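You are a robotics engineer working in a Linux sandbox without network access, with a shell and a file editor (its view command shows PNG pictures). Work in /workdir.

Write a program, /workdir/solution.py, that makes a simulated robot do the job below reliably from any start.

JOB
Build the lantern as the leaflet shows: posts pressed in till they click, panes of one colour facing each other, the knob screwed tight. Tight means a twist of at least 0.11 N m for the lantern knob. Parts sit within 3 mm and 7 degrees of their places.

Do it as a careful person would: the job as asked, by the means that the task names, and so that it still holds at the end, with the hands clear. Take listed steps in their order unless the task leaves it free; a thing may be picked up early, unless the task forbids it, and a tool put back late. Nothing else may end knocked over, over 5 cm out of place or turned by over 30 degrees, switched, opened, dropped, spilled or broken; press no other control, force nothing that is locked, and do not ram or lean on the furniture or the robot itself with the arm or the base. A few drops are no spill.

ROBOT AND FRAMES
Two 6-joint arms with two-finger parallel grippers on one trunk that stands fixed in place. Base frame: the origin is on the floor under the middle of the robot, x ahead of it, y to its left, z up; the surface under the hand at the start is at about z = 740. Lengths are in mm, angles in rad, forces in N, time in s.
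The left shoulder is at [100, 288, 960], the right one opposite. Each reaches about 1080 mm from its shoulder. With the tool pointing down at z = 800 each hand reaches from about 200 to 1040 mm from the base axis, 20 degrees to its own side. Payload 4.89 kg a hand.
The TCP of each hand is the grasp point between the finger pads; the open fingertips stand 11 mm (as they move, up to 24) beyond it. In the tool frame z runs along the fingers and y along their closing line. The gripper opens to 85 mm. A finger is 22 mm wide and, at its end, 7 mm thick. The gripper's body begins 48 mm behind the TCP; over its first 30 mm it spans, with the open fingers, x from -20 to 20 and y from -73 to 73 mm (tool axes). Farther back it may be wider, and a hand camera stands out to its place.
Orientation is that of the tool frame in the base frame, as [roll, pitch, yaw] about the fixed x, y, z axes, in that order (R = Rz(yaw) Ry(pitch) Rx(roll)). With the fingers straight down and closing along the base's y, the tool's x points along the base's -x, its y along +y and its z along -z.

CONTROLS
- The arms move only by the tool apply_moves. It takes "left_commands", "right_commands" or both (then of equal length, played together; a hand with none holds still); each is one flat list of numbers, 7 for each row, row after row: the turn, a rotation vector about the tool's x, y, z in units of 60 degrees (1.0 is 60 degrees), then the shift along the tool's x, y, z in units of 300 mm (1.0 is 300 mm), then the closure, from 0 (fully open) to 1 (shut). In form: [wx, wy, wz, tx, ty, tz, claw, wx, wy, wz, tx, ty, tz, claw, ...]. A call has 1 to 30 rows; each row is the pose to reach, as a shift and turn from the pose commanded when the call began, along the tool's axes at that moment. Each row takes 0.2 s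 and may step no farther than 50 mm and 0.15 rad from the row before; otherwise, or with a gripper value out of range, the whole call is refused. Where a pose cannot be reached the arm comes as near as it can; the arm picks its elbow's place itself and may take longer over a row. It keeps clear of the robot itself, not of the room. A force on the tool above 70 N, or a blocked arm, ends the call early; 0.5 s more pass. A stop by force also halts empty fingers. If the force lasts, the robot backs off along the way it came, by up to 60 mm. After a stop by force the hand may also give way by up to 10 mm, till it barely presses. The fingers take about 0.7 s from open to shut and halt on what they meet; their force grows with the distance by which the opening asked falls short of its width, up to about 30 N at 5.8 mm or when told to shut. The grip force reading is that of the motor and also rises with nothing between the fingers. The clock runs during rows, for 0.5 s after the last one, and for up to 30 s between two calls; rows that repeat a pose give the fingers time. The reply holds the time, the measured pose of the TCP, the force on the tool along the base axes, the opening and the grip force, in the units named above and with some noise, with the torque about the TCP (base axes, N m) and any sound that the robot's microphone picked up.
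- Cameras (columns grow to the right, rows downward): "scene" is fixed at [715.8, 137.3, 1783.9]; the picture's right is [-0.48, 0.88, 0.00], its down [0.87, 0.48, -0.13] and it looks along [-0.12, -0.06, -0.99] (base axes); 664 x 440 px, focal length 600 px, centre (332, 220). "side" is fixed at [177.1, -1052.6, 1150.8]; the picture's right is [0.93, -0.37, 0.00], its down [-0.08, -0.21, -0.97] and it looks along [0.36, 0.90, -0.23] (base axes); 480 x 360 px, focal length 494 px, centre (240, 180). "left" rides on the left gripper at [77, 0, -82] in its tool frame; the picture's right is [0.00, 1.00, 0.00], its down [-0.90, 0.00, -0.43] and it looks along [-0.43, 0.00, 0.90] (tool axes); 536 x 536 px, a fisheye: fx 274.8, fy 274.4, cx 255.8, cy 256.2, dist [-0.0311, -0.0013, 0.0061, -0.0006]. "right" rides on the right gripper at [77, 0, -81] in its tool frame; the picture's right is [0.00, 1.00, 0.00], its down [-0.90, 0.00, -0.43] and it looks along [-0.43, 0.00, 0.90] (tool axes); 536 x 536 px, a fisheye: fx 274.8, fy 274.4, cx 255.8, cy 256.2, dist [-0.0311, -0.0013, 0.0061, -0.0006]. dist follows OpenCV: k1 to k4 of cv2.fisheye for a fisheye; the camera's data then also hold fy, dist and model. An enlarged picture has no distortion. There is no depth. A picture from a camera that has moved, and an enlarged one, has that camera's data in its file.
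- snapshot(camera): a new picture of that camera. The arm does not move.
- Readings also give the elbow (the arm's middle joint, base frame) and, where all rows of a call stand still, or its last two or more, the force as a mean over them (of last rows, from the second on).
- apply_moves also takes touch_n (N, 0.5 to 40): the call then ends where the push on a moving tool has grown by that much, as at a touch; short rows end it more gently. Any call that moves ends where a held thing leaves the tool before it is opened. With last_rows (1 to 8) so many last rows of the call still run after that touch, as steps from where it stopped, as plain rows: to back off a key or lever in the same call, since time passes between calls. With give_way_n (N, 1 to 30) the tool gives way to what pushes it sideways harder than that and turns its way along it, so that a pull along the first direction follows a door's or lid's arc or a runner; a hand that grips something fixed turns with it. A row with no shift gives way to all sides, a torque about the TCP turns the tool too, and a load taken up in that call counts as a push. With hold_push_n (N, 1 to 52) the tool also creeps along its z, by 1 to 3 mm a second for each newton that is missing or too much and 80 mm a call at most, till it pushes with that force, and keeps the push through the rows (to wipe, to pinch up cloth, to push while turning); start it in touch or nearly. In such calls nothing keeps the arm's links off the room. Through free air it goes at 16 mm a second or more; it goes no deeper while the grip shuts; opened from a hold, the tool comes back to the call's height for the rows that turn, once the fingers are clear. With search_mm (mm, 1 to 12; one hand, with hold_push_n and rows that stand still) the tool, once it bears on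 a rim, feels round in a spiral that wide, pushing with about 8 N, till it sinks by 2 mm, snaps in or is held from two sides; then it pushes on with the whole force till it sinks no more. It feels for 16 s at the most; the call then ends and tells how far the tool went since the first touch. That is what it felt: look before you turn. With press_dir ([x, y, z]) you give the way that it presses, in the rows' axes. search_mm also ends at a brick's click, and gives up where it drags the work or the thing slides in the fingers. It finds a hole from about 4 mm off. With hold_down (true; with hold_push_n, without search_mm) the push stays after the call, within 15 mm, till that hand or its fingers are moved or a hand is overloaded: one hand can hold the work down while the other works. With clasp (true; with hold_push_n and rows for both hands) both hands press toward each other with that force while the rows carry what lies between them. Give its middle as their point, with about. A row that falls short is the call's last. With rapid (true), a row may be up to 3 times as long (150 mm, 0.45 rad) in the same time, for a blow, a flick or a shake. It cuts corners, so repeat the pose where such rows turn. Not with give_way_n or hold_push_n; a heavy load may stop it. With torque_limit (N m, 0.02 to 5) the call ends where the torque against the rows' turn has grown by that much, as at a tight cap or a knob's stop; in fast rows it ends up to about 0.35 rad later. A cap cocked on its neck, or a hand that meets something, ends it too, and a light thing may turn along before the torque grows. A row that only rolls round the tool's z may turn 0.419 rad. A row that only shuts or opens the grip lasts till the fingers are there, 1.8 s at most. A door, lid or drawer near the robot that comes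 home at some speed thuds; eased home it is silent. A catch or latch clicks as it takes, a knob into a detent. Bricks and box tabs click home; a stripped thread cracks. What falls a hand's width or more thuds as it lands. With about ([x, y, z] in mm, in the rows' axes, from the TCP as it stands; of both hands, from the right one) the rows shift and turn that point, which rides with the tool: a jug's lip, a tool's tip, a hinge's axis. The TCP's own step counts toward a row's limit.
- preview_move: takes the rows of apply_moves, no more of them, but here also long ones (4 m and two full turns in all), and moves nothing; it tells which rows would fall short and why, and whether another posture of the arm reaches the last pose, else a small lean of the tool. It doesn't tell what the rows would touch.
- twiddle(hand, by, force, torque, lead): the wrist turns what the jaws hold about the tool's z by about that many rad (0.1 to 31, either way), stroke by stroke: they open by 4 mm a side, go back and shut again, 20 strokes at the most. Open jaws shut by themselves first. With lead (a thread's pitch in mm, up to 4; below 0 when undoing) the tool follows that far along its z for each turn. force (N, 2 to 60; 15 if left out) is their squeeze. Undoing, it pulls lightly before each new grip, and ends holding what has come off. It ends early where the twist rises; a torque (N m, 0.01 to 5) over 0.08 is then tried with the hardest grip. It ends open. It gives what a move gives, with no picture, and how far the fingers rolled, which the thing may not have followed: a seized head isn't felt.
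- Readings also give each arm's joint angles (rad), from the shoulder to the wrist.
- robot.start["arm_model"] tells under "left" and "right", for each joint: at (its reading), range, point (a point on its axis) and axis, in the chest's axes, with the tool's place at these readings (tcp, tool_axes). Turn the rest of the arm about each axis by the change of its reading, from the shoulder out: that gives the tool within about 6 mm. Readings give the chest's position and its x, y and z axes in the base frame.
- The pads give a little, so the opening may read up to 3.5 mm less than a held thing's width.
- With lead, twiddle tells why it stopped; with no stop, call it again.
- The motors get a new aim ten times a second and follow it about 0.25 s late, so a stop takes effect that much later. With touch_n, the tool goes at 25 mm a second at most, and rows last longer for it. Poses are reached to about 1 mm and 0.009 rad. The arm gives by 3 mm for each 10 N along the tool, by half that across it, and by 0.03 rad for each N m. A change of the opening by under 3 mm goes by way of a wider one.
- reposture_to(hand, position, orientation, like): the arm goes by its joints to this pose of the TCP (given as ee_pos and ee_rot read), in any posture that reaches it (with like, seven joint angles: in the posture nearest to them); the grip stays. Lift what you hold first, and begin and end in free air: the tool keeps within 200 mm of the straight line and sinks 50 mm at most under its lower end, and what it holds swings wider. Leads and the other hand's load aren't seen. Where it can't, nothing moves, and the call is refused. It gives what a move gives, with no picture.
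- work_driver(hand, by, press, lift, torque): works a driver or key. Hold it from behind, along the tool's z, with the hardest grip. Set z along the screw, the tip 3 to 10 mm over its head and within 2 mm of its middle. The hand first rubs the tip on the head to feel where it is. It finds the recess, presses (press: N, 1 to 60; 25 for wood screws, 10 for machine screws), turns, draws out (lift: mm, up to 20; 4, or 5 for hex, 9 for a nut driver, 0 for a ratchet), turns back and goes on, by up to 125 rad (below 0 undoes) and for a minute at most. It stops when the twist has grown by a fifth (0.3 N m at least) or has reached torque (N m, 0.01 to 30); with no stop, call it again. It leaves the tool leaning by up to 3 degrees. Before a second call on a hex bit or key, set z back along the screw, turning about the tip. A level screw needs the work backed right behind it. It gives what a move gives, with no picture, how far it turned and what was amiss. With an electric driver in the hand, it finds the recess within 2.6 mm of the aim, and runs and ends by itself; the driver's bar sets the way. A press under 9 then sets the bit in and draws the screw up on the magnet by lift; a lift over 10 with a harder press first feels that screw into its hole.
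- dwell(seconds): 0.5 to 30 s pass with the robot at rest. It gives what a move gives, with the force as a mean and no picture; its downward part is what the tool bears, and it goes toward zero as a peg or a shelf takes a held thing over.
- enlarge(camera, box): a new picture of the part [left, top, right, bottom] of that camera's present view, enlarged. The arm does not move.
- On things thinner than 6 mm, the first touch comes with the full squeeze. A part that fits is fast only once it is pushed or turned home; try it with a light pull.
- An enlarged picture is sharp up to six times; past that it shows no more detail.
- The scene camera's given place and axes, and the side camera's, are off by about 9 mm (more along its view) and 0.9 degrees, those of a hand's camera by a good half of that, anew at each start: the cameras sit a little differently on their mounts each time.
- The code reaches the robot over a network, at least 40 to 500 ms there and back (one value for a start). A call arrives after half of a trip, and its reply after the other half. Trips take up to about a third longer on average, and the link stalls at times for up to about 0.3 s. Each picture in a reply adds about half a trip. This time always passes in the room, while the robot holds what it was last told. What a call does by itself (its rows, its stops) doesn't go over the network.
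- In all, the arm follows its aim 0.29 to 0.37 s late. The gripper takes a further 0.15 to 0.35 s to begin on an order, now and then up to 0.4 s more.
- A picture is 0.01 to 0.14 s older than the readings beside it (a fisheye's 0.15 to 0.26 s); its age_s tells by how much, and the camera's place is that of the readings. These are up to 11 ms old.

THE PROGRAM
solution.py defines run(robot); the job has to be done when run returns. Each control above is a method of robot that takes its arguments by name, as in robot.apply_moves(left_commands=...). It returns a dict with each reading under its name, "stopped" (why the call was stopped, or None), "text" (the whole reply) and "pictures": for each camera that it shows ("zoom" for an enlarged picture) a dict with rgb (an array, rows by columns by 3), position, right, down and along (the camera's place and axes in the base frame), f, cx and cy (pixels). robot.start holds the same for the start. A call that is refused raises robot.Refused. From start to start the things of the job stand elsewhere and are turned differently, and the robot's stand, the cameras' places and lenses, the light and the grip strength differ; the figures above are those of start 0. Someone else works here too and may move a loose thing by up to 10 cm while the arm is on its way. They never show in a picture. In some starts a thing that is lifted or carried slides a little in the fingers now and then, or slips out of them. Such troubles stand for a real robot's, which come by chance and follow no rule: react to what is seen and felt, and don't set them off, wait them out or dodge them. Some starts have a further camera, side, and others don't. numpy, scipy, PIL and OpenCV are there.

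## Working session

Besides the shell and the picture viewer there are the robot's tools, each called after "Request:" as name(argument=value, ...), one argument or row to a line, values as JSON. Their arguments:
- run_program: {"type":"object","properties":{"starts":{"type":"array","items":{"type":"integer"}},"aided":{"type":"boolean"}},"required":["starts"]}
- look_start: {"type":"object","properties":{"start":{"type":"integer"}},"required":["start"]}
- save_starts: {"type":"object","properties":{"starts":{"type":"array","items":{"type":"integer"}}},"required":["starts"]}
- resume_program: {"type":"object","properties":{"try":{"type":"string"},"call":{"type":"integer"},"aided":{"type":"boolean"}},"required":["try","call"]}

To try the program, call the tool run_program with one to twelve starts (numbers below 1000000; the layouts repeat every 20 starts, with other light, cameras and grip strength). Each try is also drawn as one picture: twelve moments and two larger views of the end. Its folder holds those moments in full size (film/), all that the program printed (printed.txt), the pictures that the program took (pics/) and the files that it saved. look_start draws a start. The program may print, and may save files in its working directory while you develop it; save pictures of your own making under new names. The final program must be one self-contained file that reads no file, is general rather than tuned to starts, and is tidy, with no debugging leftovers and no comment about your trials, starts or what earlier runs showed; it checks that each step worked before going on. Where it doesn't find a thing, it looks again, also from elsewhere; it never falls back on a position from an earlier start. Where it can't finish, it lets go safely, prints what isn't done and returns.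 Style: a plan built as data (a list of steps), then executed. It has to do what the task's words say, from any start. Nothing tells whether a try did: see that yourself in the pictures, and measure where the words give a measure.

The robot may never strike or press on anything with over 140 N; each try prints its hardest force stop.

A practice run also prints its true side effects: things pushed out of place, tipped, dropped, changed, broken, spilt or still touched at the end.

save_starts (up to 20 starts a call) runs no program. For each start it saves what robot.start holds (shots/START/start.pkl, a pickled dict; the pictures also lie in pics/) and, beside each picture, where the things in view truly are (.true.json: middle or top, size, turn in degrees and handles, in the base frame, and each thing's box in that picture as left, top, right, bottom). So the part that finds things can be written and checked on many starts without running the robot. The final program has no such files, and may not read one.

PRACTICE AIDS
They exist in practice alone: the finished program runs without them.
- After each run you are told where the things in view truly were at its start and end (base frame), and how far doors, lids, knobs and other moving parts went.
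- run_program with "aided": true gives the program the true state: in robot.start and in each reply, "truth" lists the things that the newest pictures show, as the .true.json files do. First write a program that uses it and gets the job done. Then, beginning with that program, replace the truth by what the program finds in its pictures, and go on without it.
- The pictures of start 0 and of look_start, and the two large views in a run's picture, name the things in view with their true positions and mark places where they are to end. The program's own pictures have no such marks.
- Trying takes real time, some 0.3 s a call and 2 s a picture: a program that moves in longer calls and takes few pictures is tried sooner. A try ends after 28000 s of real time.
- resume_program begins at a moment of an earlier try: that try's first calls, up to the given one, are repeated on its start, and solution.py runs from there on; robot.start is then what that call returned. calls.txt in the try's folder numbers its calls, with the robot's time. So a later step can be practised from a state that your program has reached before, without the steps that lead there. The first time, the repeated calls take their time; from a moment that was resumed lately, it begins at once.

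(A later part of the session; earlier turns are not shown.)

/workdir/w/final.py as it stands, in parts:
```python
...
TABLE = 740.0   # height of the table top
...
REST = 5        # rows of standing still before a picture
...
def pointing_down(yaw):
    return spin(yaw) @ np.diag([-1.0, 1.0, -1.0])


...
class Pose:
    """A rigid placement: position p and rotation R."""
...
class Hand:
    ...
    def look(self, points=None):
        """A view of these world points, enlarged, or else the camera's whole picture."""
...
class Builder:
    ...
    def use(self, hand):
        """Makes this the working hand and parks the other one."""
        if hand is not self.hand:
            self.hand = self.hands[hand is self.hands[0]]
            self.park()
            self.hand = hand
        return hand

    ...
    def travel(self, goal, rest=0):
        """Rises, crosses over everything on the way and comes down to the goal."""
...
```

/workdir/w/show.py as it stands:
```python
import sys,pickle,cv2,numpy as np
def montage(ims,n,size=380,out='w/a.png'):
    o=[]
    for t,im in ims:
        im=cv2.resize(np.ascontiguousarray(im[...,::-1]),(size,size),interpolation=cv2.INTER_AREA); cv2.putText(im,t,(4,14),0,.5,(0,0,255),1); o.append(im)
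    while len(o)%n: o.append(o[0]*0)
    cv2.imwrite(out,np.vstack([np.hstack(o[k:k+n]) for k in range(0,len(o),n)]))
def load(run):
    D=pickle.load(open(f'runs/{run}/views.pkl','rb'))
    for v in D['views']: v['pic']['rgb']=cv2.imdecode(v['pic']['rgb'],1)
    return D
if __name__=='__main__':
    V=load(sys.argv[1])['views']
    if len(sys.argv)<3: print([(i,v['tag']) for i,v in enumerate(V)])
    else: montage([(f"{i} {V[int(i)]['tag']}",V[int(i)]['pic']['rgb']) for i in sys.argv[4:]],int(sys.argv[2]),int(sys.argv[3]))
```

View /workdir/w/a.png

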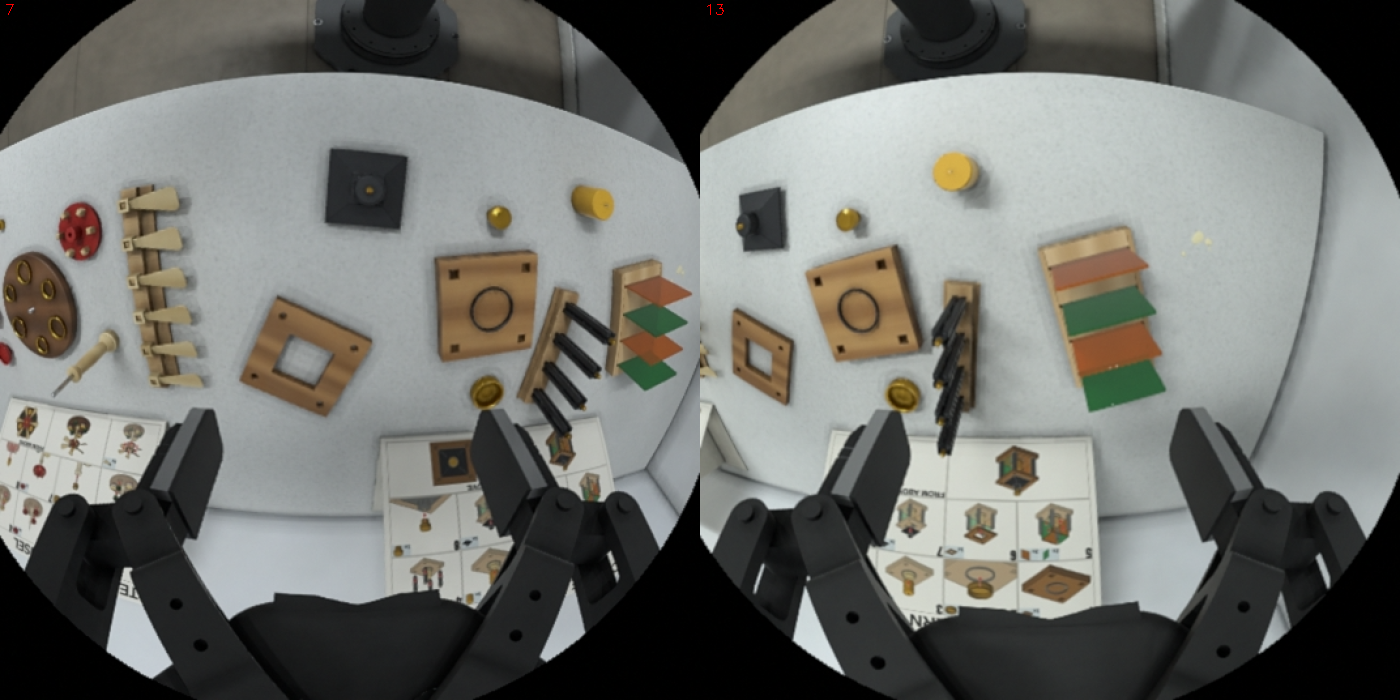

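```bash
cd /workdir; cat > w/mk.sh <<'E'
#!/bin/bash
cd /workdir; cat src/[a-f]_*.py > w/final.py
if [ "$1" = final ]; then cp w/final.py solution.py; else cat w/final.py $1 w/devtail.py > solution.py; fi
python3 -c "import solution" && wc -l w/final.py
E
cat > w/m_survey.py <<'E'

def make_plan(builder):
    left, right = builder.hands
    def looks(hand):
        builder.use(hand)
        for x,y in ((600,170),(470,60),(690,260),(520,260),(680,40)):
            builder.travel(Pose([x, y * hand.sign, TABLE + 330], pointing_down(0)), REST)
            hand.look()
    return [
        ("find the base", builder.find_base, ()),
        ("tune the right camera", builder.calibrate, (right,)),
        ("looks", looks, (right,)),
        ("tune the left camera", builder.calibrate, (left,)),
        ("looks", looks, (left,)),]
E
w/mk.sh w/m_survey.py
```

```text
1060 w/final.py
```

Request:
run_program(
  starts=[20,27],
  aided=true,
)

```text
start 20: the program ran to its end; ended at 101 s after 59 calls; force stops 0; side effects: none; picture: runs/012_start20/film.png
truly, at the start (base frame, mm): lantern base middle [663.0, 15.0, 755.0], turned -5.0 degrees; candle dish middle [485.0, 212.0, 748.0], turned -102.0 degrees; beeswax candle middle [478.0, 70.0, 769.0], turned -143.0 degrees; orange pane middle [602.0, 303.0, 794.0], turned -77.0 degrees; orange pane middle [691.0, 324.0, 794.0], turned -77.0 degrees; green pane middle [646.0, 314.0, 794.0], turned -77.0 degrees; green pane middle [736.0, 335.0, 794.0], turned -77.0 degrees; lantern frame middle [648.0, -160.0, 746.0], turned -25.0 degrees; lantern hood middle [482.0, -75.0, 769.0], turned 62.0 degrees; lantern post middle [612.0, 152.0, 806.0], turned -82.0 degrees; lantern post middle [658.0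, 158.0, 806.0], turned -82.0 degrees; lantern post middle [703.0, 165.0, 806.0], turned -82.0 degrees; lantern post middle [749.0, 171.0, 806.0], turned -82.0 degrees; lantern knob middle [731.0, -291.0, 754.0], turned 136.0 degrees; pane holder middle [669.0, 319.0, 752.0], turned 13.0 degrees; post holder middle [680.0, 162.0, 748.0], turned 8.0 degrees
truly, at the end (base frame, mm): lantern base middle [663.0, 15.0, 755.0], turned -5.0 degrees; candle dish middle [485.0, 212.0, 748.0], turned -102.0 degrees; beeswax candle middle [478.0, 70.0, 769.0], turned -143.0 degrees; orange pane middle [602.0, 303.0, 794.0], turned -77.0 degrees; orange pane middle [691.0, 324.0, 794.0], turned -77.0 degrees; green pane middle [646.0, 314.0, 794.0], turned -77.0 degrees; green pane middle [736.0, 335.0, 794.0], turned -77.0 degrees; lantern frame middle [648.0, -160.0, 746.0], turned -25.0 degrees; lantern hood middle [482.0, -75.0, 769.0], turned 62.0 degrees; lantern post middle [612.0, 152.0, 806.0], turned -82.0 degrees; lantern post middle [658.0, 158.0, 806.0], turned -82.0 degrees; lantern post middle [703.0, 165.0, 806.0], turned -82.0 degrees; lantern post middle [749.0, 171.0, 806.0], turned -82.0 degrees; lantern knob middle [731.0, -291.0, 754.0], turned 136.0 degrees; carousel vane middle [538.0, -373.0, 763.0], turned 90.0 degrees; carousel vane middle [586.0, -373.0, 763.0], turned 90.0 degrees
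The lantern is built.

start 27: the program ran to its end; ended at 125 s after 63 calls; force stops 0; side effects: none; picture: runs/012_start27/film.png
truly, at the start (base frame, mm): lantern base middle [339.0, 250.0, 755.0], turned 96.0 degrees; candle dish middle [530.0, -56.0, 748.0], turned 59.0 degrees; beeswax candle middle [374.0, -62.0, 769.0], turned -47.0 degrees; orange pane middle [476.0, 218.0, 794.0], turned -80.0 degrees; orange pane middle [566.0, 235.0, 794.0], turned -80.0 degrees; green pane middle [521.0, 227.0, 794.0], turned -80.0 degrees; green pane middle [611.0, 243.0, 794.0], turned -80.0 degrees; lantern frame middle [617.0, -223.0, 746.0], turned 166.0 degrees; lantern hood middle [367.0, -174.0, 769.0], turned -61.0 degrees; lantern post middle [505.0, 70.0, 806.0], turned -74.0 degrees; lantern post middle [549.0, 83.0, 806.0], turned -74.0 degrees; lantern post middle [593.0, 96.0, 806.0], turned -74.0 degrees; lantern post middle [637.0, 109.0, 806.0], turned -74.0 degrees; lantern knob middle [477.0, -248.0, 754.0], turned 29.0 degrees; post holder middle [571.0, 90.0, 748.0], turned 16.0 degrees; lantern leaflet middle [831.0, -8.0, 873.0], turned -89.0 degrees
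truly, at the end (base frame, mm): lantern base middle [339.0, 250.0, 755.0], turned 96.0 degrees; candle dish middle [530.0, -56.0, 748.0], turned 59.0 degrees; beeswax candle middle [374.0, -62.0, 769.0], turned -47.0 degrees; orange pane middle [476.0, 218.0, 794.0], turned -80.0 degrees; orange pane middle [566.0, 235.0, 794.0], turned -80.0 degrees; green pane middle [521.0, 227.0, 794.0], turned -80.0 degrees; green pane middle [611.0, 243.0, 794.0], turned -80.0 degrees; lantern frame middle [617.0, -223.0, 746.0], turned 166.0 degrees; lantern hood middle [367.0, -174.0, 769.0], turned -61.0 degrees; lantern post middle [505.0, 70.0, 806.0], turned -74.0 degrees; lantern post middle [549.0, 83.0, 806.0], turned -74.0 degrees; lantern post middle [593.0, 96.0, 806.0], turned -74.0 degrees; lantern post middle [637.0, 109.0, 806.0], turned -74.0 degrees; lantern knob middle [477.0, -248.0, 754.0], turned 29.0 degrees; carousel vane middle [484.0, -423.0, 763.0], turned 90.0 degrees; carousel vane middle [436.0, -423.0, 763.0], turned 90.0 degrees
The lantern is built.
```

```bash
cd /workdir; cat runs/012_start20/log.txt runs/012_start27/log.txt; python3 w/show.py 012_start27
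```

```text
find the base (#0 t=0)
  base v0 q0.87 [657.3 18.4 740.0 y-4.9] true(+5.7 -3.4 +0.0 y-0.1 t0)
tune the right camera (#3 t=4.1)
  calib right [-1.66  1.65  6.57] [-0.12 -0.36  0.23] q0.90 [663.5 14.0 738.2 y-5.1] true(-0.5 +1.0 +1.8 y+0.1 t0)
looks (#20 t=29.7)
tune the left camera (#30 t=48.7)
  calib left [-3.91  0.15 -0.79] [-0.18  0.55  0.49] q0.88 [663.2 14.8 738.8 y-5.1] true(-0.2 +0.2 +1.2 y+0.1 t0)
looks (#46 t=77.6)
take the hands away (#57 t=96.6)
!! The lantern is built.
find the base (#0 t=0)
  base v1 q0.65 [333.7 253.9 740.0 y5.3] true(+5.3 -3.9 +0.0 y+0.7 t0)
tune the right camera (#7 t=11.9)
      #19 38.6 apply_moves [388.4, 305.5, 988.3] F [0.0, -1.2, -0.1] w 85.4 ['right hand out of reach, approached as far as the arm can: row 5 (row 5: the arm would meet the other arm; short by 7.0 mm and 0.0']
  calib right [-0.7  -2.16  4.07] [-0.33  0.22 -0.79] q0.94 [339.4 249.4 738.4 y6.2] true(-0.4 +0.6 +1.6 y-0.2 t0)
looks (#24 t=44.4)
tune the left camera (#34 t=66.0)
  calib left [0.35 0.36 1.42] [-0.7  -0.23 -0.32] q0.91 [338.8 250.3 738.9 y6.1] true(+0.2 -0.3 +1.1 y-0.1 t0)
looks (#49 t=97.1)
take the hands away (#61 t=119.8)
!! The lantern is built.
[(0, 'lookout'), (1, 'lookout'), (2, 'calibrate'), (3, 'calibrate'), (4, 'calibrate'), (5, 'calibrate'), (6, 'calibrate'), (7, 'calibrate'), (8, 'looks'), (9, 'looks'), (10, 'looks'), (11, 'looks'), (12, 'looks'), (13, 'calibrate'), (14, 'calibrate'), (15, 'calibrate'), (16, 'calibrate'), (17, 'calibrate'), (18, 'calibrate'), (19, 'looks'), (20, 'looks'), (21, 'looks'), (22, 'looks'), (23, 'looks')]
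```

Request:
run_program(
  starts=[21,22,23,24,25,26,28,29,30],
  aided=true,
)

```text
start 21: the program ran to its end; ended at 103 s after 69 calls; force stops 0; side effects: none; picture: runs/013_start21/film.png
truly, at the start (base frame, mm): lantern base middle [598.0, 111.0, 755.0], turned 77.0 degrees; candle dish middle [741.0, 114.0, 748.0], turned 38.0 degrees; beeswax candle middle [466.0, 155.0, 769.0], turned -125.0 degrees; orange pane middle [545.0, 396.0, 794.0], turned -104.0 degrees; orange pane middle [634.0, 374.0, 794.0], turned -104.0 degrees; green pane middle [589.0, 385.0, 794.0], turned -104.0 degrees; green pane middle [679.0, 363.0, 794.0], turned -104.0 degrees; lantern frame middle [751.0, -125.0, 746.0], turned 69.0 degrees; lantern hood middle [496.0, -81.0, 769.0], turned -120.0 degrees; lantern post middle [508.0, 257.0, 806.0], turned -99.0 degrees; lantern post middle [554.0, 250.0, 806.0], turned -99.0 degrees; lantern post middle [599.0, 242.0, 806.0], turned -99.0 degrees; lantern post middle [645.0, 235.0, 806.0], turned -99.0 degrees; lantern knob middle [486.0, -216.0, 754.0], turned -50.0 degrees; pane holder middle [612.0, 380.0, 752.0], turned -14.0 degrees; post holder middle [577.0, 246.0, 748.0], turned -9.0 degrees
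truly, at the end (base frame, mm): lantern base middle [598.0, 111.0, 755.0], turned 77.0 degrees; candle dish middle [741.0, 114.0, 748.0], turned 38.0 degrees; beeswax candle middle [466.0, 155.0, 769.0], turned -125.0 degrees; orange pane middle [545.0, 396.0, 794.0], turned -104.0 degrees; orange pane middle [634.0, 374.0, 794.0], turned -104.0 degrees; green pane middle [589.0, 385.0, 794.0], turned -104.0 degrees; green pane middle [679.0, 363.0, 794.0], turned -104.0 degrees; lantern frame middle [751.0, -125.0, 746.0], turned 69.0 degrees; lantern hood middle [496.0, -81.0, 769.0], turned -120.0 degrees; lantern post middle [508.0, 257.0, 806.0], turned -99.0 degrees; lantern post middle [554.0, 250.0, 806.0], turned -99.0 degrees; lantern post middle [599.0, 242.0, 806.0], turned -99.0 degrees; lantern post middle [645.0, 235.0, 806.0], turned -99.0 degrees; lantern knob middle [486.0, -216.0, 754.0], turned -50.0 degrees; carousel vane middle [538.0, -323.0, 763.0], turned 90.0 degrees; carousel vane middle [586.0, -323.0, 763.0], turned 90.0 degrees
The lantern is built.

start 22: the program ran to its end; ended at 113 s after 63 calls; force stops 0; side effects: none; picture: runs/013_start22/film.png
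truly, at the start (base frame, mm): lantern base middle [668.0, 35.0, 755.0], turned -81.0 degrees; candle dish middle [804.0, 66.0, 748.0], turned 45.0 degrees; beeswax candle middle [515.0, 170.0, 769.0], turned 65.0 degrees; orange pane middle [610.0, 309.0, 794.0], turned -74.0 degrees; orange pane middle [699.0, 335.0, 794.0], turned -74.0 degrees; green pane middle [654.0, 322.0, 794.0], turned -74.0 degrees; green pane middle [743.0, 348.0, 794.0], turned -74.0 degrees; lantern frame middle [752.0, -195.0, 746.0], turned -116.0 degrees; lantern hood middle [537.0, -122.0, 769.0], turned 86.0 degrees; lantern post middle [664.0, 163.0, 806.0], turned -96.0 degrees; lantern post middle [710.0, 159.0, 806.0], turned -96.0 degrees; lantern post middle [756.0, 154.0, 806.0], turned -96.0 degrees; lantern post middle [801.0, 149.0, 806.0], turned -96.0 degrees; lantern knob middle [557.0, 33.0, 754.0], turned -3.0 degrees; pane holder middle [677.0, 329.0, 752.0], turned 16.0 degrees; carousel vane middle [538.0, -373.0, 763.0], turned 90.0 degrees
truly, at the end (base frame, mm): lantern base middle [668.0, 35.0, 755.0], turned -81.0 degrees; candle dish middle [804.0, 66.0, 748.0], turned 45.0 degrees; beeswax candle middle [515.0, 170.0, 769.0], turned 65.0 degrees; orange pane middle [610.0, 309.0, 794.0], turned -74.0 degrees; orange pane middle [699.0, 335.0, 794.0], turned -74.0 degrees; green pane middle [654.0, 322.0, 794.0], turned -74.0 degrees; green pane middle [743.0, 348.0, 794.0], turned -74.0 degrees; lantern frame middle [752.0, -195.0, 746.0], turned -116.0 degrees; lantern hood middle [537.0, -122.0, 769.0], turned 86.0 degrees; lantern post middle [664.0, 163.0, 806.0], turned -96.0 degrees; lantern post middle [710.0, 159.0, 806.0], turned -96.0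 degrees; lantern post middle [756.0, 154.0, 806.0], turned -96.0 degrees; lantern post middle [801.0, 149.0, 806.0], turned -96.0 degrees; lantern knob middle [557.0, 33.0, 754.0], turned -3.0 degrees; carousel vane middle [538.0, -373.0, 763.0], turned 90.0 degrees; carousel vane middle [586.0, -373.0, 763.0], turned 90.0 degrees
The lantern is built.

start 23: the program ran to its end; ended at 32 s after 25 calls; force stops 0; side effects: none; picture: runs/013_start23/film.png
truly, at the start (base frame, mm): lantern base middle [729.0, 74.0, 755.0], turned 25.0 degrees; candle dish middle [564.0, 122.0, 748.0], turned -12.0 degrees; beeswax candle middle [484.0, 169.0, 769.0], turned 112.0 degrees; orange pane middle [597.0, 326.0, 794.0], turned -54.0 degrees; orange pane middle [672.0, 380.0, 794.0], turned -54.0 degrees; green pane middle [634.0, 353.0, 794.0], turned -54.0 degrees; green pane middle [709.0, 406.0, 794.0], turned -54.0 degrees; lantern frame middle [669.0, -185.0, 746.0], turned 98.0 degrees; lantern hood middle [496.0, -24.0, 769.0], turned -15.0 degrees; lantern post middle [599.0, 234.0, 806.0], turned -90.0 degrees; lantern post middle [645.0, 234.0, 806.0], turned -90.0 degrees; lantern post middle [691.0, 234.0, 806.0], turned -90.0 degrees; lantern post middle [737.0, 234.0, 806.0], turned -90.0 degrees; lantern knob middle [497.0, -178.0, 754.0], turned 142.0 degrees; carousel vane middle [634.0, -323.0, 763.0], turned 90.0 degrees; carousel vane middle [682.0, -323.0, 763.0], turned 90.0 degrees
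truly, at the end (base frame, mm): lantern base middle [729.0, 74.0, 755.0], turned 25.0 degrees; candle dish middle [564.0, 122.0, 748.0], turned -12.0 degrees; beeswax candle middle [484.0, 169.0, 769.0], turned 112.0 degrees; orange pane middle [597.0, 326.0, 794.0], turned -54.0 degrees; orange pane middle [672.0, 380.0, 794.0], turned -54.0 degrees; green pane middle [634.0, 353.0, 794.0], turned -54.0 degrees; green pane middle [709.0, 406.0, 794.0], turned -54.0 degrees; lantern frame middle [669.0, -185.0, 746.0], turned 98.0 degrees; lantern hood middle [496.0, -24.0, 769.0], turned -15.0 degrees; lantern post middle [599.0, 234.0, 806.0], turned -90.0 degrees; lantern post middle [645.0, 234.0, 806.0], turned -90.0 degrees; lantern post middle [691.0, 234.0, 806.0], turned -90.0 degrees; lantern post middle [737.0, 234.0, 806.0], turned -90.0 degrees; lantern knob middle [497.0, -178.0, 754.0], turned 142.0 degrees; carousel vane middle [538.0, -323.0, 763.0], turned 90.0 degrees; carousel vane middle [586.0, -323.0, 763.0], turned 90.0 degrees
tune the right camera: the right hand cannot reach [780. 123. 989.]
tune the right camera: the right hand cannot reach [ 780.   66. 1046.]
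tune the right camera: the right hand cannot reach [ 780.   66. 1046.]
tune the right camera: the right hand cannot reach [ 780.   66. 1046.]
Not done: tune the right camera; looks; tune the left camera; looks

start 24: the program ran to its end; ended at 98 s after 59 calls; force stops 0; side effects: none; picture: runs/013_start24/film.png
truly, at the start (base frame, mm): lantern base middle [690.0, -14.0, 755.0], turned 24.0 degrees; candle dish middle [462.0, 166.0, 748.0], turned -145.0 degrees; beeswax candle middle [445.0, -170.0, 769.0], turned 143.0 degrees; orange pane middle [566.0, 220.0, 794.0], turned -53.0 degrees; orange pane middle [640.0, 276.0, 794.0], turned -53.0 degrees; green pane middle [603.0, 248.0, 794.0], turned -53.0 degrees; green pane middle [677.0, 303.0, 794.0], turned -53.0 degrees; lantern frame middle [719.0, -234.0, 746.0], turned 85.0 degrees; lantern hood middle [561.0, -196.0, 769.0], turned 53.0 degrees; lantern post middle [549.0, 125.0, 806.0], turned -90.0 degrees; lantern post middle [595.0, 125.0, 806.0], turned -90.0 degrees; lantern post middle [641.0, 125.0, 806.0], turned -90.0 degrees; lantern post middle [687.0, 125.0, 806.0], turned -90.0 degrees; lantern knob middle [466.0, 50.0, 754.0], turned -153.0 degrees; carousel vane middle [584.0, -423.0, 763.0], turned 90.0 degrees; carousel vane middle [632.0, -423.0, 763.0], turned 90.0 degrees
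truly, at the end (base frame, mm): lantern base middle [690.0, -14.0, 755.0], turned 24.0 degrees; candle dish middle [462.0, 166.0, 748.0], turned -145.0 degrees; beeswax candle middle [445.0, -170.0, 769.0], turned 143.0 degrees; orange pane middle [566.0, 220.0, 794.0], turned -53.0 degrees; orange pane middle [640.0, 276.0, 794.0], turned -53.0 degrees; green pane middle [603.0, 248.0, 794.0], turned -53.0 degrees; green pane middle [677.0, 303.0, 794.0], turned -53.0 degrees; lantern frame middle [719.0, -234.0, 746.0], turned 85.0 degrees; lantern hood middle [561.0, -196.0, 769.0], turned 53.0 degrees; lantern post middle [549.0, 125.0, 806.0], turned -90.0 degrees; lantern post middle [595.0, 125.0, 806.0], turned -90.0 degrees; lantern post middle [641.0, 125.0, 806.0], turned -90.0 degrees; lantern post middle [687.0, 125.0, 806.0], turned -90.0 degrees; lantern knob middle [466.0, 50.0, 754.0], turned -153.0 degrees; carousel vane middle [488.0, -423.0, 763.0], turned 90.0 degrees; carousel vane middle [536.0, -423.0, 763.0], turned 90.0 degrees
The lantern is built.

start 25: the program ran to its end; ended at 96 s after 65 calls; force stops 0; side effects: none; picture: runs/013_start25/film.png
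truly, at the start (base frame, mm): lantern base middle [627.0, 36.0, 755.0], turned 56.0 degrees; candle dish middle [385.0, 124.0, 748.0], turned -89.0 degrees; beeswax candle middle [407.0, -282.0, 769.0], turned -101.0 degrees; orange pane middle [383.0, 317.0, 794.0], turned -90.0 degrees; orange pane middle [475.0, 318.0, 794.0], turned -90.0 degrees; green pane middle [429.0, 318.0, 794.0], turned -90.0 degrees; green pane middle [521.0, 318.0, 794.0], turned -90.0 degrees; lantern frame middle [632.0, -232.0, 746.0], turned 87.0 degrees; lantern hood middle [476.0, -128.0, 769.0], turned -121.0 degrees; lantern post middle [551.0, 201.0, 806.0], turned -97.0 degrees; lantern post middle [597.0, 195.0, 806.0], turned -97.0 degrees; lantern post middle [643.0, 190.0, 806.0], turned -97.0 degrees; lantern post middle [688.0, 184.0, 806.0], turned -97.0 degrees; lantern knob middle [575.0, -99.0, 754.0], turned -33.0 degrees; pane holder middle [452.0, 318.0, 752.0], turned 0.0 degrees; post holder middle [620.0, 193.0, 748.0], turned -7.0 degrees
truly, at the end (base frame, mm): lantern base middle [627.0, 36.0, 755.0], turned 56.0 degrees; candle dish middle [385.0, 124.0, 748.0], turned -89.0 degrees; beeswax candle middle [407.0, -282.0, 769.0], turned -101.0 degrees; orange pane middle [383.0, 317.0, 794.0], turned -90.0 degrees; orange pane middle [475.0, 318.0, 794.0], turned -90.0 degrees; green pane middle [429.0, 318.0, 794.0], turned -90.0 degrees; green pane middle [521.0, 318.0, 794.0], turned -90.0 degrees; lantern frame middle [632.0, -232.0, 746.0], turned 87.0 degrees; lantern hood middle [476.0, -128.0, 769.0], turned -121.0 degrees; lantern post middle [551.0, 201.0, 806.0], turned -97.0 degrees; lantern post middle [597.0, 195.0, 806.0], turned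 -97.0 degrees; lantern post middle [643.0, 190.0, 806.0], turned -97.0 degrees; lantern post middle [688.0, 184.0, 806.0], turned -97.0 degrees; lantern knob middle [575.0, -99.0, 754.0], turned -33.0 degrees; carousel vane middle [486.0, -373.0, 763.0], turned 90.0 degrees; carousel vane middle [438.0, -373.0, 763.0], turned 90.0 degrees
The lantern is built.

start 26: the program ran to its end; ended at 101 s after 61 calls; force stops 0; side effects: none; picture: runs/013_start26/film.png
truly, at the start (base frame, mm): lantern base middle [654.0, -55.0, 755.0], turned -177.0 degrees; candle dish middle [595.0, -212.0, 748.0], turned -81.0 degrees; beeswax candle middle [380.0, 206.0, 769.0], turned -133.0 degrees; orange pane middle [515.0, 229.0, 794.0], turned -87.0 degrees; orange pane middle [607.0, 234.0, 794.0], turned -87.0 degrees; green pane middle [561.0, 232.0, 794.0], turned -87.0 degrees; green pane middle [652.0, 237.0, 794.0], turned -87.0 degrees; lantern frame middle [496.0, -28.0, 746.0], turned -172.0 degrees; lantern hood middle [455.0, -202.0, 769.0], turned 118.0 degrees; lantern post middle [403.0, 108.0, 806.0], turned -80.0 degrees; lantern post middle [448.0, 116.0, 806.0], turned -80.0 degrees; lantern post middle [494.0, 123.0, 806.0], turned -80.0 degrees; lantern post middle [539.0, 131.0, 806.0], turned -80.0 degrees; lantern knob middle [341.0, -281.0, 754.0], turned -68.0 degrees; pane holder middle [584.0, 233.0, 752.0], turned 3.0 degrees; lantern leaflet middle [861.0, -133.0, 873.0], turned -90.0 degrees
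truly, at the end (base frame, mm): lantern base middle [654.0, -55.0, 755.0], turned -177.0 degrees; candle dish middle [595.0, -212.0, 748.0], turned -81.0 degrees; beeswax candle middle [380.0, 206.0, 769.0], turned -133.0 degrees; orange pane middle [515.0, 229.0, 794.0], turned -87.0 degrees; orange pane middle [607.0, 234.0, 794.0], turned -87.0 degrees; green pane middle [561.0, 232.0, 794.0], turned -87.0 degrees; green pane middle [652.0, 237.0, 794.0], turned -87.0 degrees; lantern frame middle [496.0, -28.0, 746.0], turned -172.0 degrees; lantern hood middle [455.0, -202.0, 769.0], turned 118.0 degrees; lantern post middle [403.0, 108.0, 806.0], turned -80.0 degrees; lantern post middle [448.0, 116.0, 806.0], turned -80.0 degrees; lantern post middle [494.0, 123.0, 806.0], turned -80.0 degrees; lantern post middle [539.0, 131.0, 806.0], turned -80.0 degrees; lantern knob middle [341.0, -281.0, 754.0], turned -68.0 degrees; carousel vane middle [486.0, -423.0, 763.0], turned 90.0 degrees; carousel vane middle [438.0, -423.0, 763.0], turned 90.0 degrees
The lantern is built.

start 28: the program ran to its end; ended at 91 s after 69 calls; force stops 0; side effects: none; picture: runs/013_start28/film.png
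truly, at the start (base frame, mm): lantern base middle [633.0, 23.0, 755.0], turned 103.0 degrees; candle dish middle [590.0, -157.0, 748.0], turned 99.0 degrees; beeswax candle middle [767.0, 122.0, 769.0], turned 135.0 degrees; orange pane middle [527.0, 274.0, 794.0], turned -85.0 degrees; orange pane middle [619.0, 282.0, 794.0], turned -85.0 degrees; green pane middle [573.0, 278.0, 794.0], turned -85.0 degrees; green pane middle [665.0, 286.0, 794.0], turned -85.0 degrees; lantern frame middle [730.0, -187.0, 746.0], turned 147.0 degrees; lantern hood middle [487.0, -43.0, 769.0], turned -12.0 degrees; lantern post middle [556.0, 175.0, 806.0], turned -99.0 degrees; lantern post middle [601.0, 168.0, 806.0], turned -99.0 degrees; lantern post middle [647.0, 161.0, 806.0], turned -99.0 degrees; lantern post middle [692.0, 154.0, 806.0], turned -99.0 degrees; lantern knob middle [467.0, -247.0, 754.0], turned 10.0 degrees; pane holder middle [596.0, 280.0, 752.0], turned 5.0 degrees; post holder middle [624.0, 165.0, 748.0], turned -9.0 degrees
truly, at the end (base frame, mm): lantern base middle [633.0, 23.0, 755.0], turned 103.0 degrees; candle dish middle [590.0, -157.0, 748.0], turned 99.0 degrees; beeswax candle middle [767.0, 122.0, 769.0], turned 135.0 degrees; orange pane middle [527.0, 274.0, 794.0], turned -85.0 degrees; orange pane middle [619.0, 282.0, 794.0], turned -85.0 degrees; green pane middle [573.0, 278.0, 794.0], turned -85.0 degrees; green pane middle [665.0, 286.0, 794.0], turned -85.0 degrees; lantern frame middle [730.0, -187.0, 746.0], turned 147.0 degrees; lantern hood middle [487.0, -43.0, 769.0], turned -12.0 degrees; lantern post middle [556.0, 175.0, 806.0], turned -99.0 degrees; lantern post middle [601.0, 168.0, 806.0], turned -99.0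 degrees; lantern post middle [647.0, 161.0, 806.0], turned -99.0 degrees; lantern post middle [692.0, 154.0, 806.0], turned -99.0 degrees; lantern knob middle [467.0, -247.0, 754.0], turned 10.0 degrees; carousel vane middle [538.0, -373.0, 763.0], turned 90.0 degrees; carousel vane middle [586.0, -373.0, 763.0], turned 90.0 degrees
The lantern is built.

start 29: the program ran to its end; ended at 95 s after 59 calls; force stops 0; side effects: none; picture: runs/013_start29/film.png
truly, at the start (base frame, mm): lantern base middle [511.0, 41.0, 755.0], turned -81.0 degrees; candle dish middle [693.0, 220.0, 748.0], turned 28.0 degrees; beeswax candle middle [454.0, -193.0, 769.0], turned 118.0 degrees; orange pane middle [421.0, 316.0, 794.0], turned -86.0 degrees; orange pane middle [513.0, 322.0, 794.0], turned -86.0 degrees; green pane middle [467.0, 319.0, 794.0], turned -86.0 degrees; green pane middle [559.0, 325.0, 794.0], turned -86.0 degrees; lantern frame middle [603.0, -191.0, 746.0], turned 119.0 degrees; lantern hood middle [665.0, 109.0, 769.0], turned -75.0 degrees; lantern post middle [373.0, 157.0, 806.0], turned -88.0 degrees; lantern post middle [419.0, 158.0, 806.0], turned -88.0 degrees; lantern post middle [465.0, 159.0, 806.0], turned -88.0 degrees; lantern post middle [511.0, 161.0, 806.0], turned -88.0 degrees; lantern knob middle [682.0, 13.0, 754.0], turned -74.0 degrees; pane holder middle [490.0, 321.0, 752.0], turned 4.0 degrees; post holder middle [442.0, 159.0, 748.0], turned 2.0 degrees
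truly, at the end (base frame, mm): lantern base middle [511.0, 41.0, 755.0], turned -81.0 degrees; candle dish middle [693.0, 220.0, 748.0], turned 28.0 degrees; beeswax candle middle [454.0, -193.0, 769.0], turned 118.0 degrees; orange pane middle [421.0, 316.0, 794.0], turned -86.0 degrees; orange pane middle [513.0, 322.0, 794.0], turned -86.0 degrees; green pane middle [467.0, 319.0, 794.0], turned -86.0 degrees; green pane middle [559.0, 325.0, 794.0], turned -86.0 degrees; lantern frame middle [603.0, -191.0, 746.0], turned 119.0 degrees; lantern hood middle [665.0, 109.0, 769.0], turned -75.0 degrees; lantern post middle [373.0, 157.0, 806.0], turned -88.0 degrees; lantern post middle [419.0, 158.0, 806.0], turned -88.0 degrees; lantern post middle [465.0, 159.0, 806.0], turned -88.0 degrees; lantern post middle [511.0, 161.0, 806.0], turned -88.0 degrees; lantern knob middle [682.0, 13.0, 754.0], turned -74.0 degrees; carousel vane middle [486.0, -373.0, 763.0], turned 90.0 degrees; carousel vane middle [438.0, -373.0, 763.0], turned 90.0 degrees
The lantern is built.

start 30: the program ran to its end; ended at 116 s after 59 calls; force stops 0; side effects: none; picture: runs/013_start30/film.png
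truly, at the start (base frame, mm): lantern base middle [571.0, -90.0, 755.0], turned -83.0 degrees; candle dish middle [407.0, -37.0, 748.0], turned 64.0 degrees; beeswax candle middle [418.0, -141.0, 769.0], turned -94.0 degrees; orange pane middle [537.0, 231.0, 794.0], turned -102.0 degrees; orange pane middle [627.0, 212.0, 794.0], turned -102.0 degrees; green pane middle [582.0, 222.0, 794.0], turned -102.0 degrees; green pane middle [672.0, 203.0, 794.0], turned -102.0 degrees; lantern frame middle [692.0, -301.0, 746.0], turned 88.0 degrees; lantern hood middle [525.0, -295.0, 769.0], turned -97.0 degrees; lantern post middle [543.0, 97.0, 806.0], turned -90.0 degrees; lantern post middle [589.0, 96.0, 806.0], turned -90.0 degrees; lantern post middle [635.0, 96.0, 806.0], turned -90.0 degrees; lantern post middle [681.0, 96.0, 806.0], turned -90.0 degrees; lantern knob middle [766.0, -11.0, 754.0], turned -146.0 degrees; pane holder middle [605.0, 217.0, 752.0], turned -12.0 degrees; post holder middle [612.0, 96.0, 748.0], turned 0.0 degrees
truly, at the end (base frame, mm): lantern base middle [571.0, -90.0, 755.0], turned -83.0 degrees; candle dish middle [407.0, -37.0, 748.0], turned 64.0 degrees; beeswax candle middle [418.0, -141.0, 769.0], turned -94.0 degrees; orange pane middle [537.0, 231.0, 794.0], turned -102.0 degrees; orange pane middle [627.0, 212.0, 794.0], turned -102.0 degrees; green pane middle [582.0, 222.0, 794.0], turned -102.0 degrees; green pane middle [672.0, 203.0, 794.0], turned -102.0 degrees; lantern frame middle [692.0, -301.0, 746.0], turned 88.0 degrees; lantern hood middle [525.0, -295.0, 769.0], turned -97.0 degrees; lantern post middle [543.0, 97.0, 806.0], turned -90.0 degrees; lantern post middle [589.0, 96.0, 806.0], turned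 -90.0 degrees; lantern post middle [635.0, 96.0, 806.0], turned -90.0 degrees; lantern post middle [681.0, 96.0, 806.0], turned -90.0 degrees; lantern knob middle [766.0, -11.0, 754.0], turned -146.0 degrees; carousel vane middle [488.0, -473.0, 763.0], turned 90.0 degrees; carousel vane middle [536.0, -473.0, 763.0], turned 90.0 degrees
The lantern is built.
```

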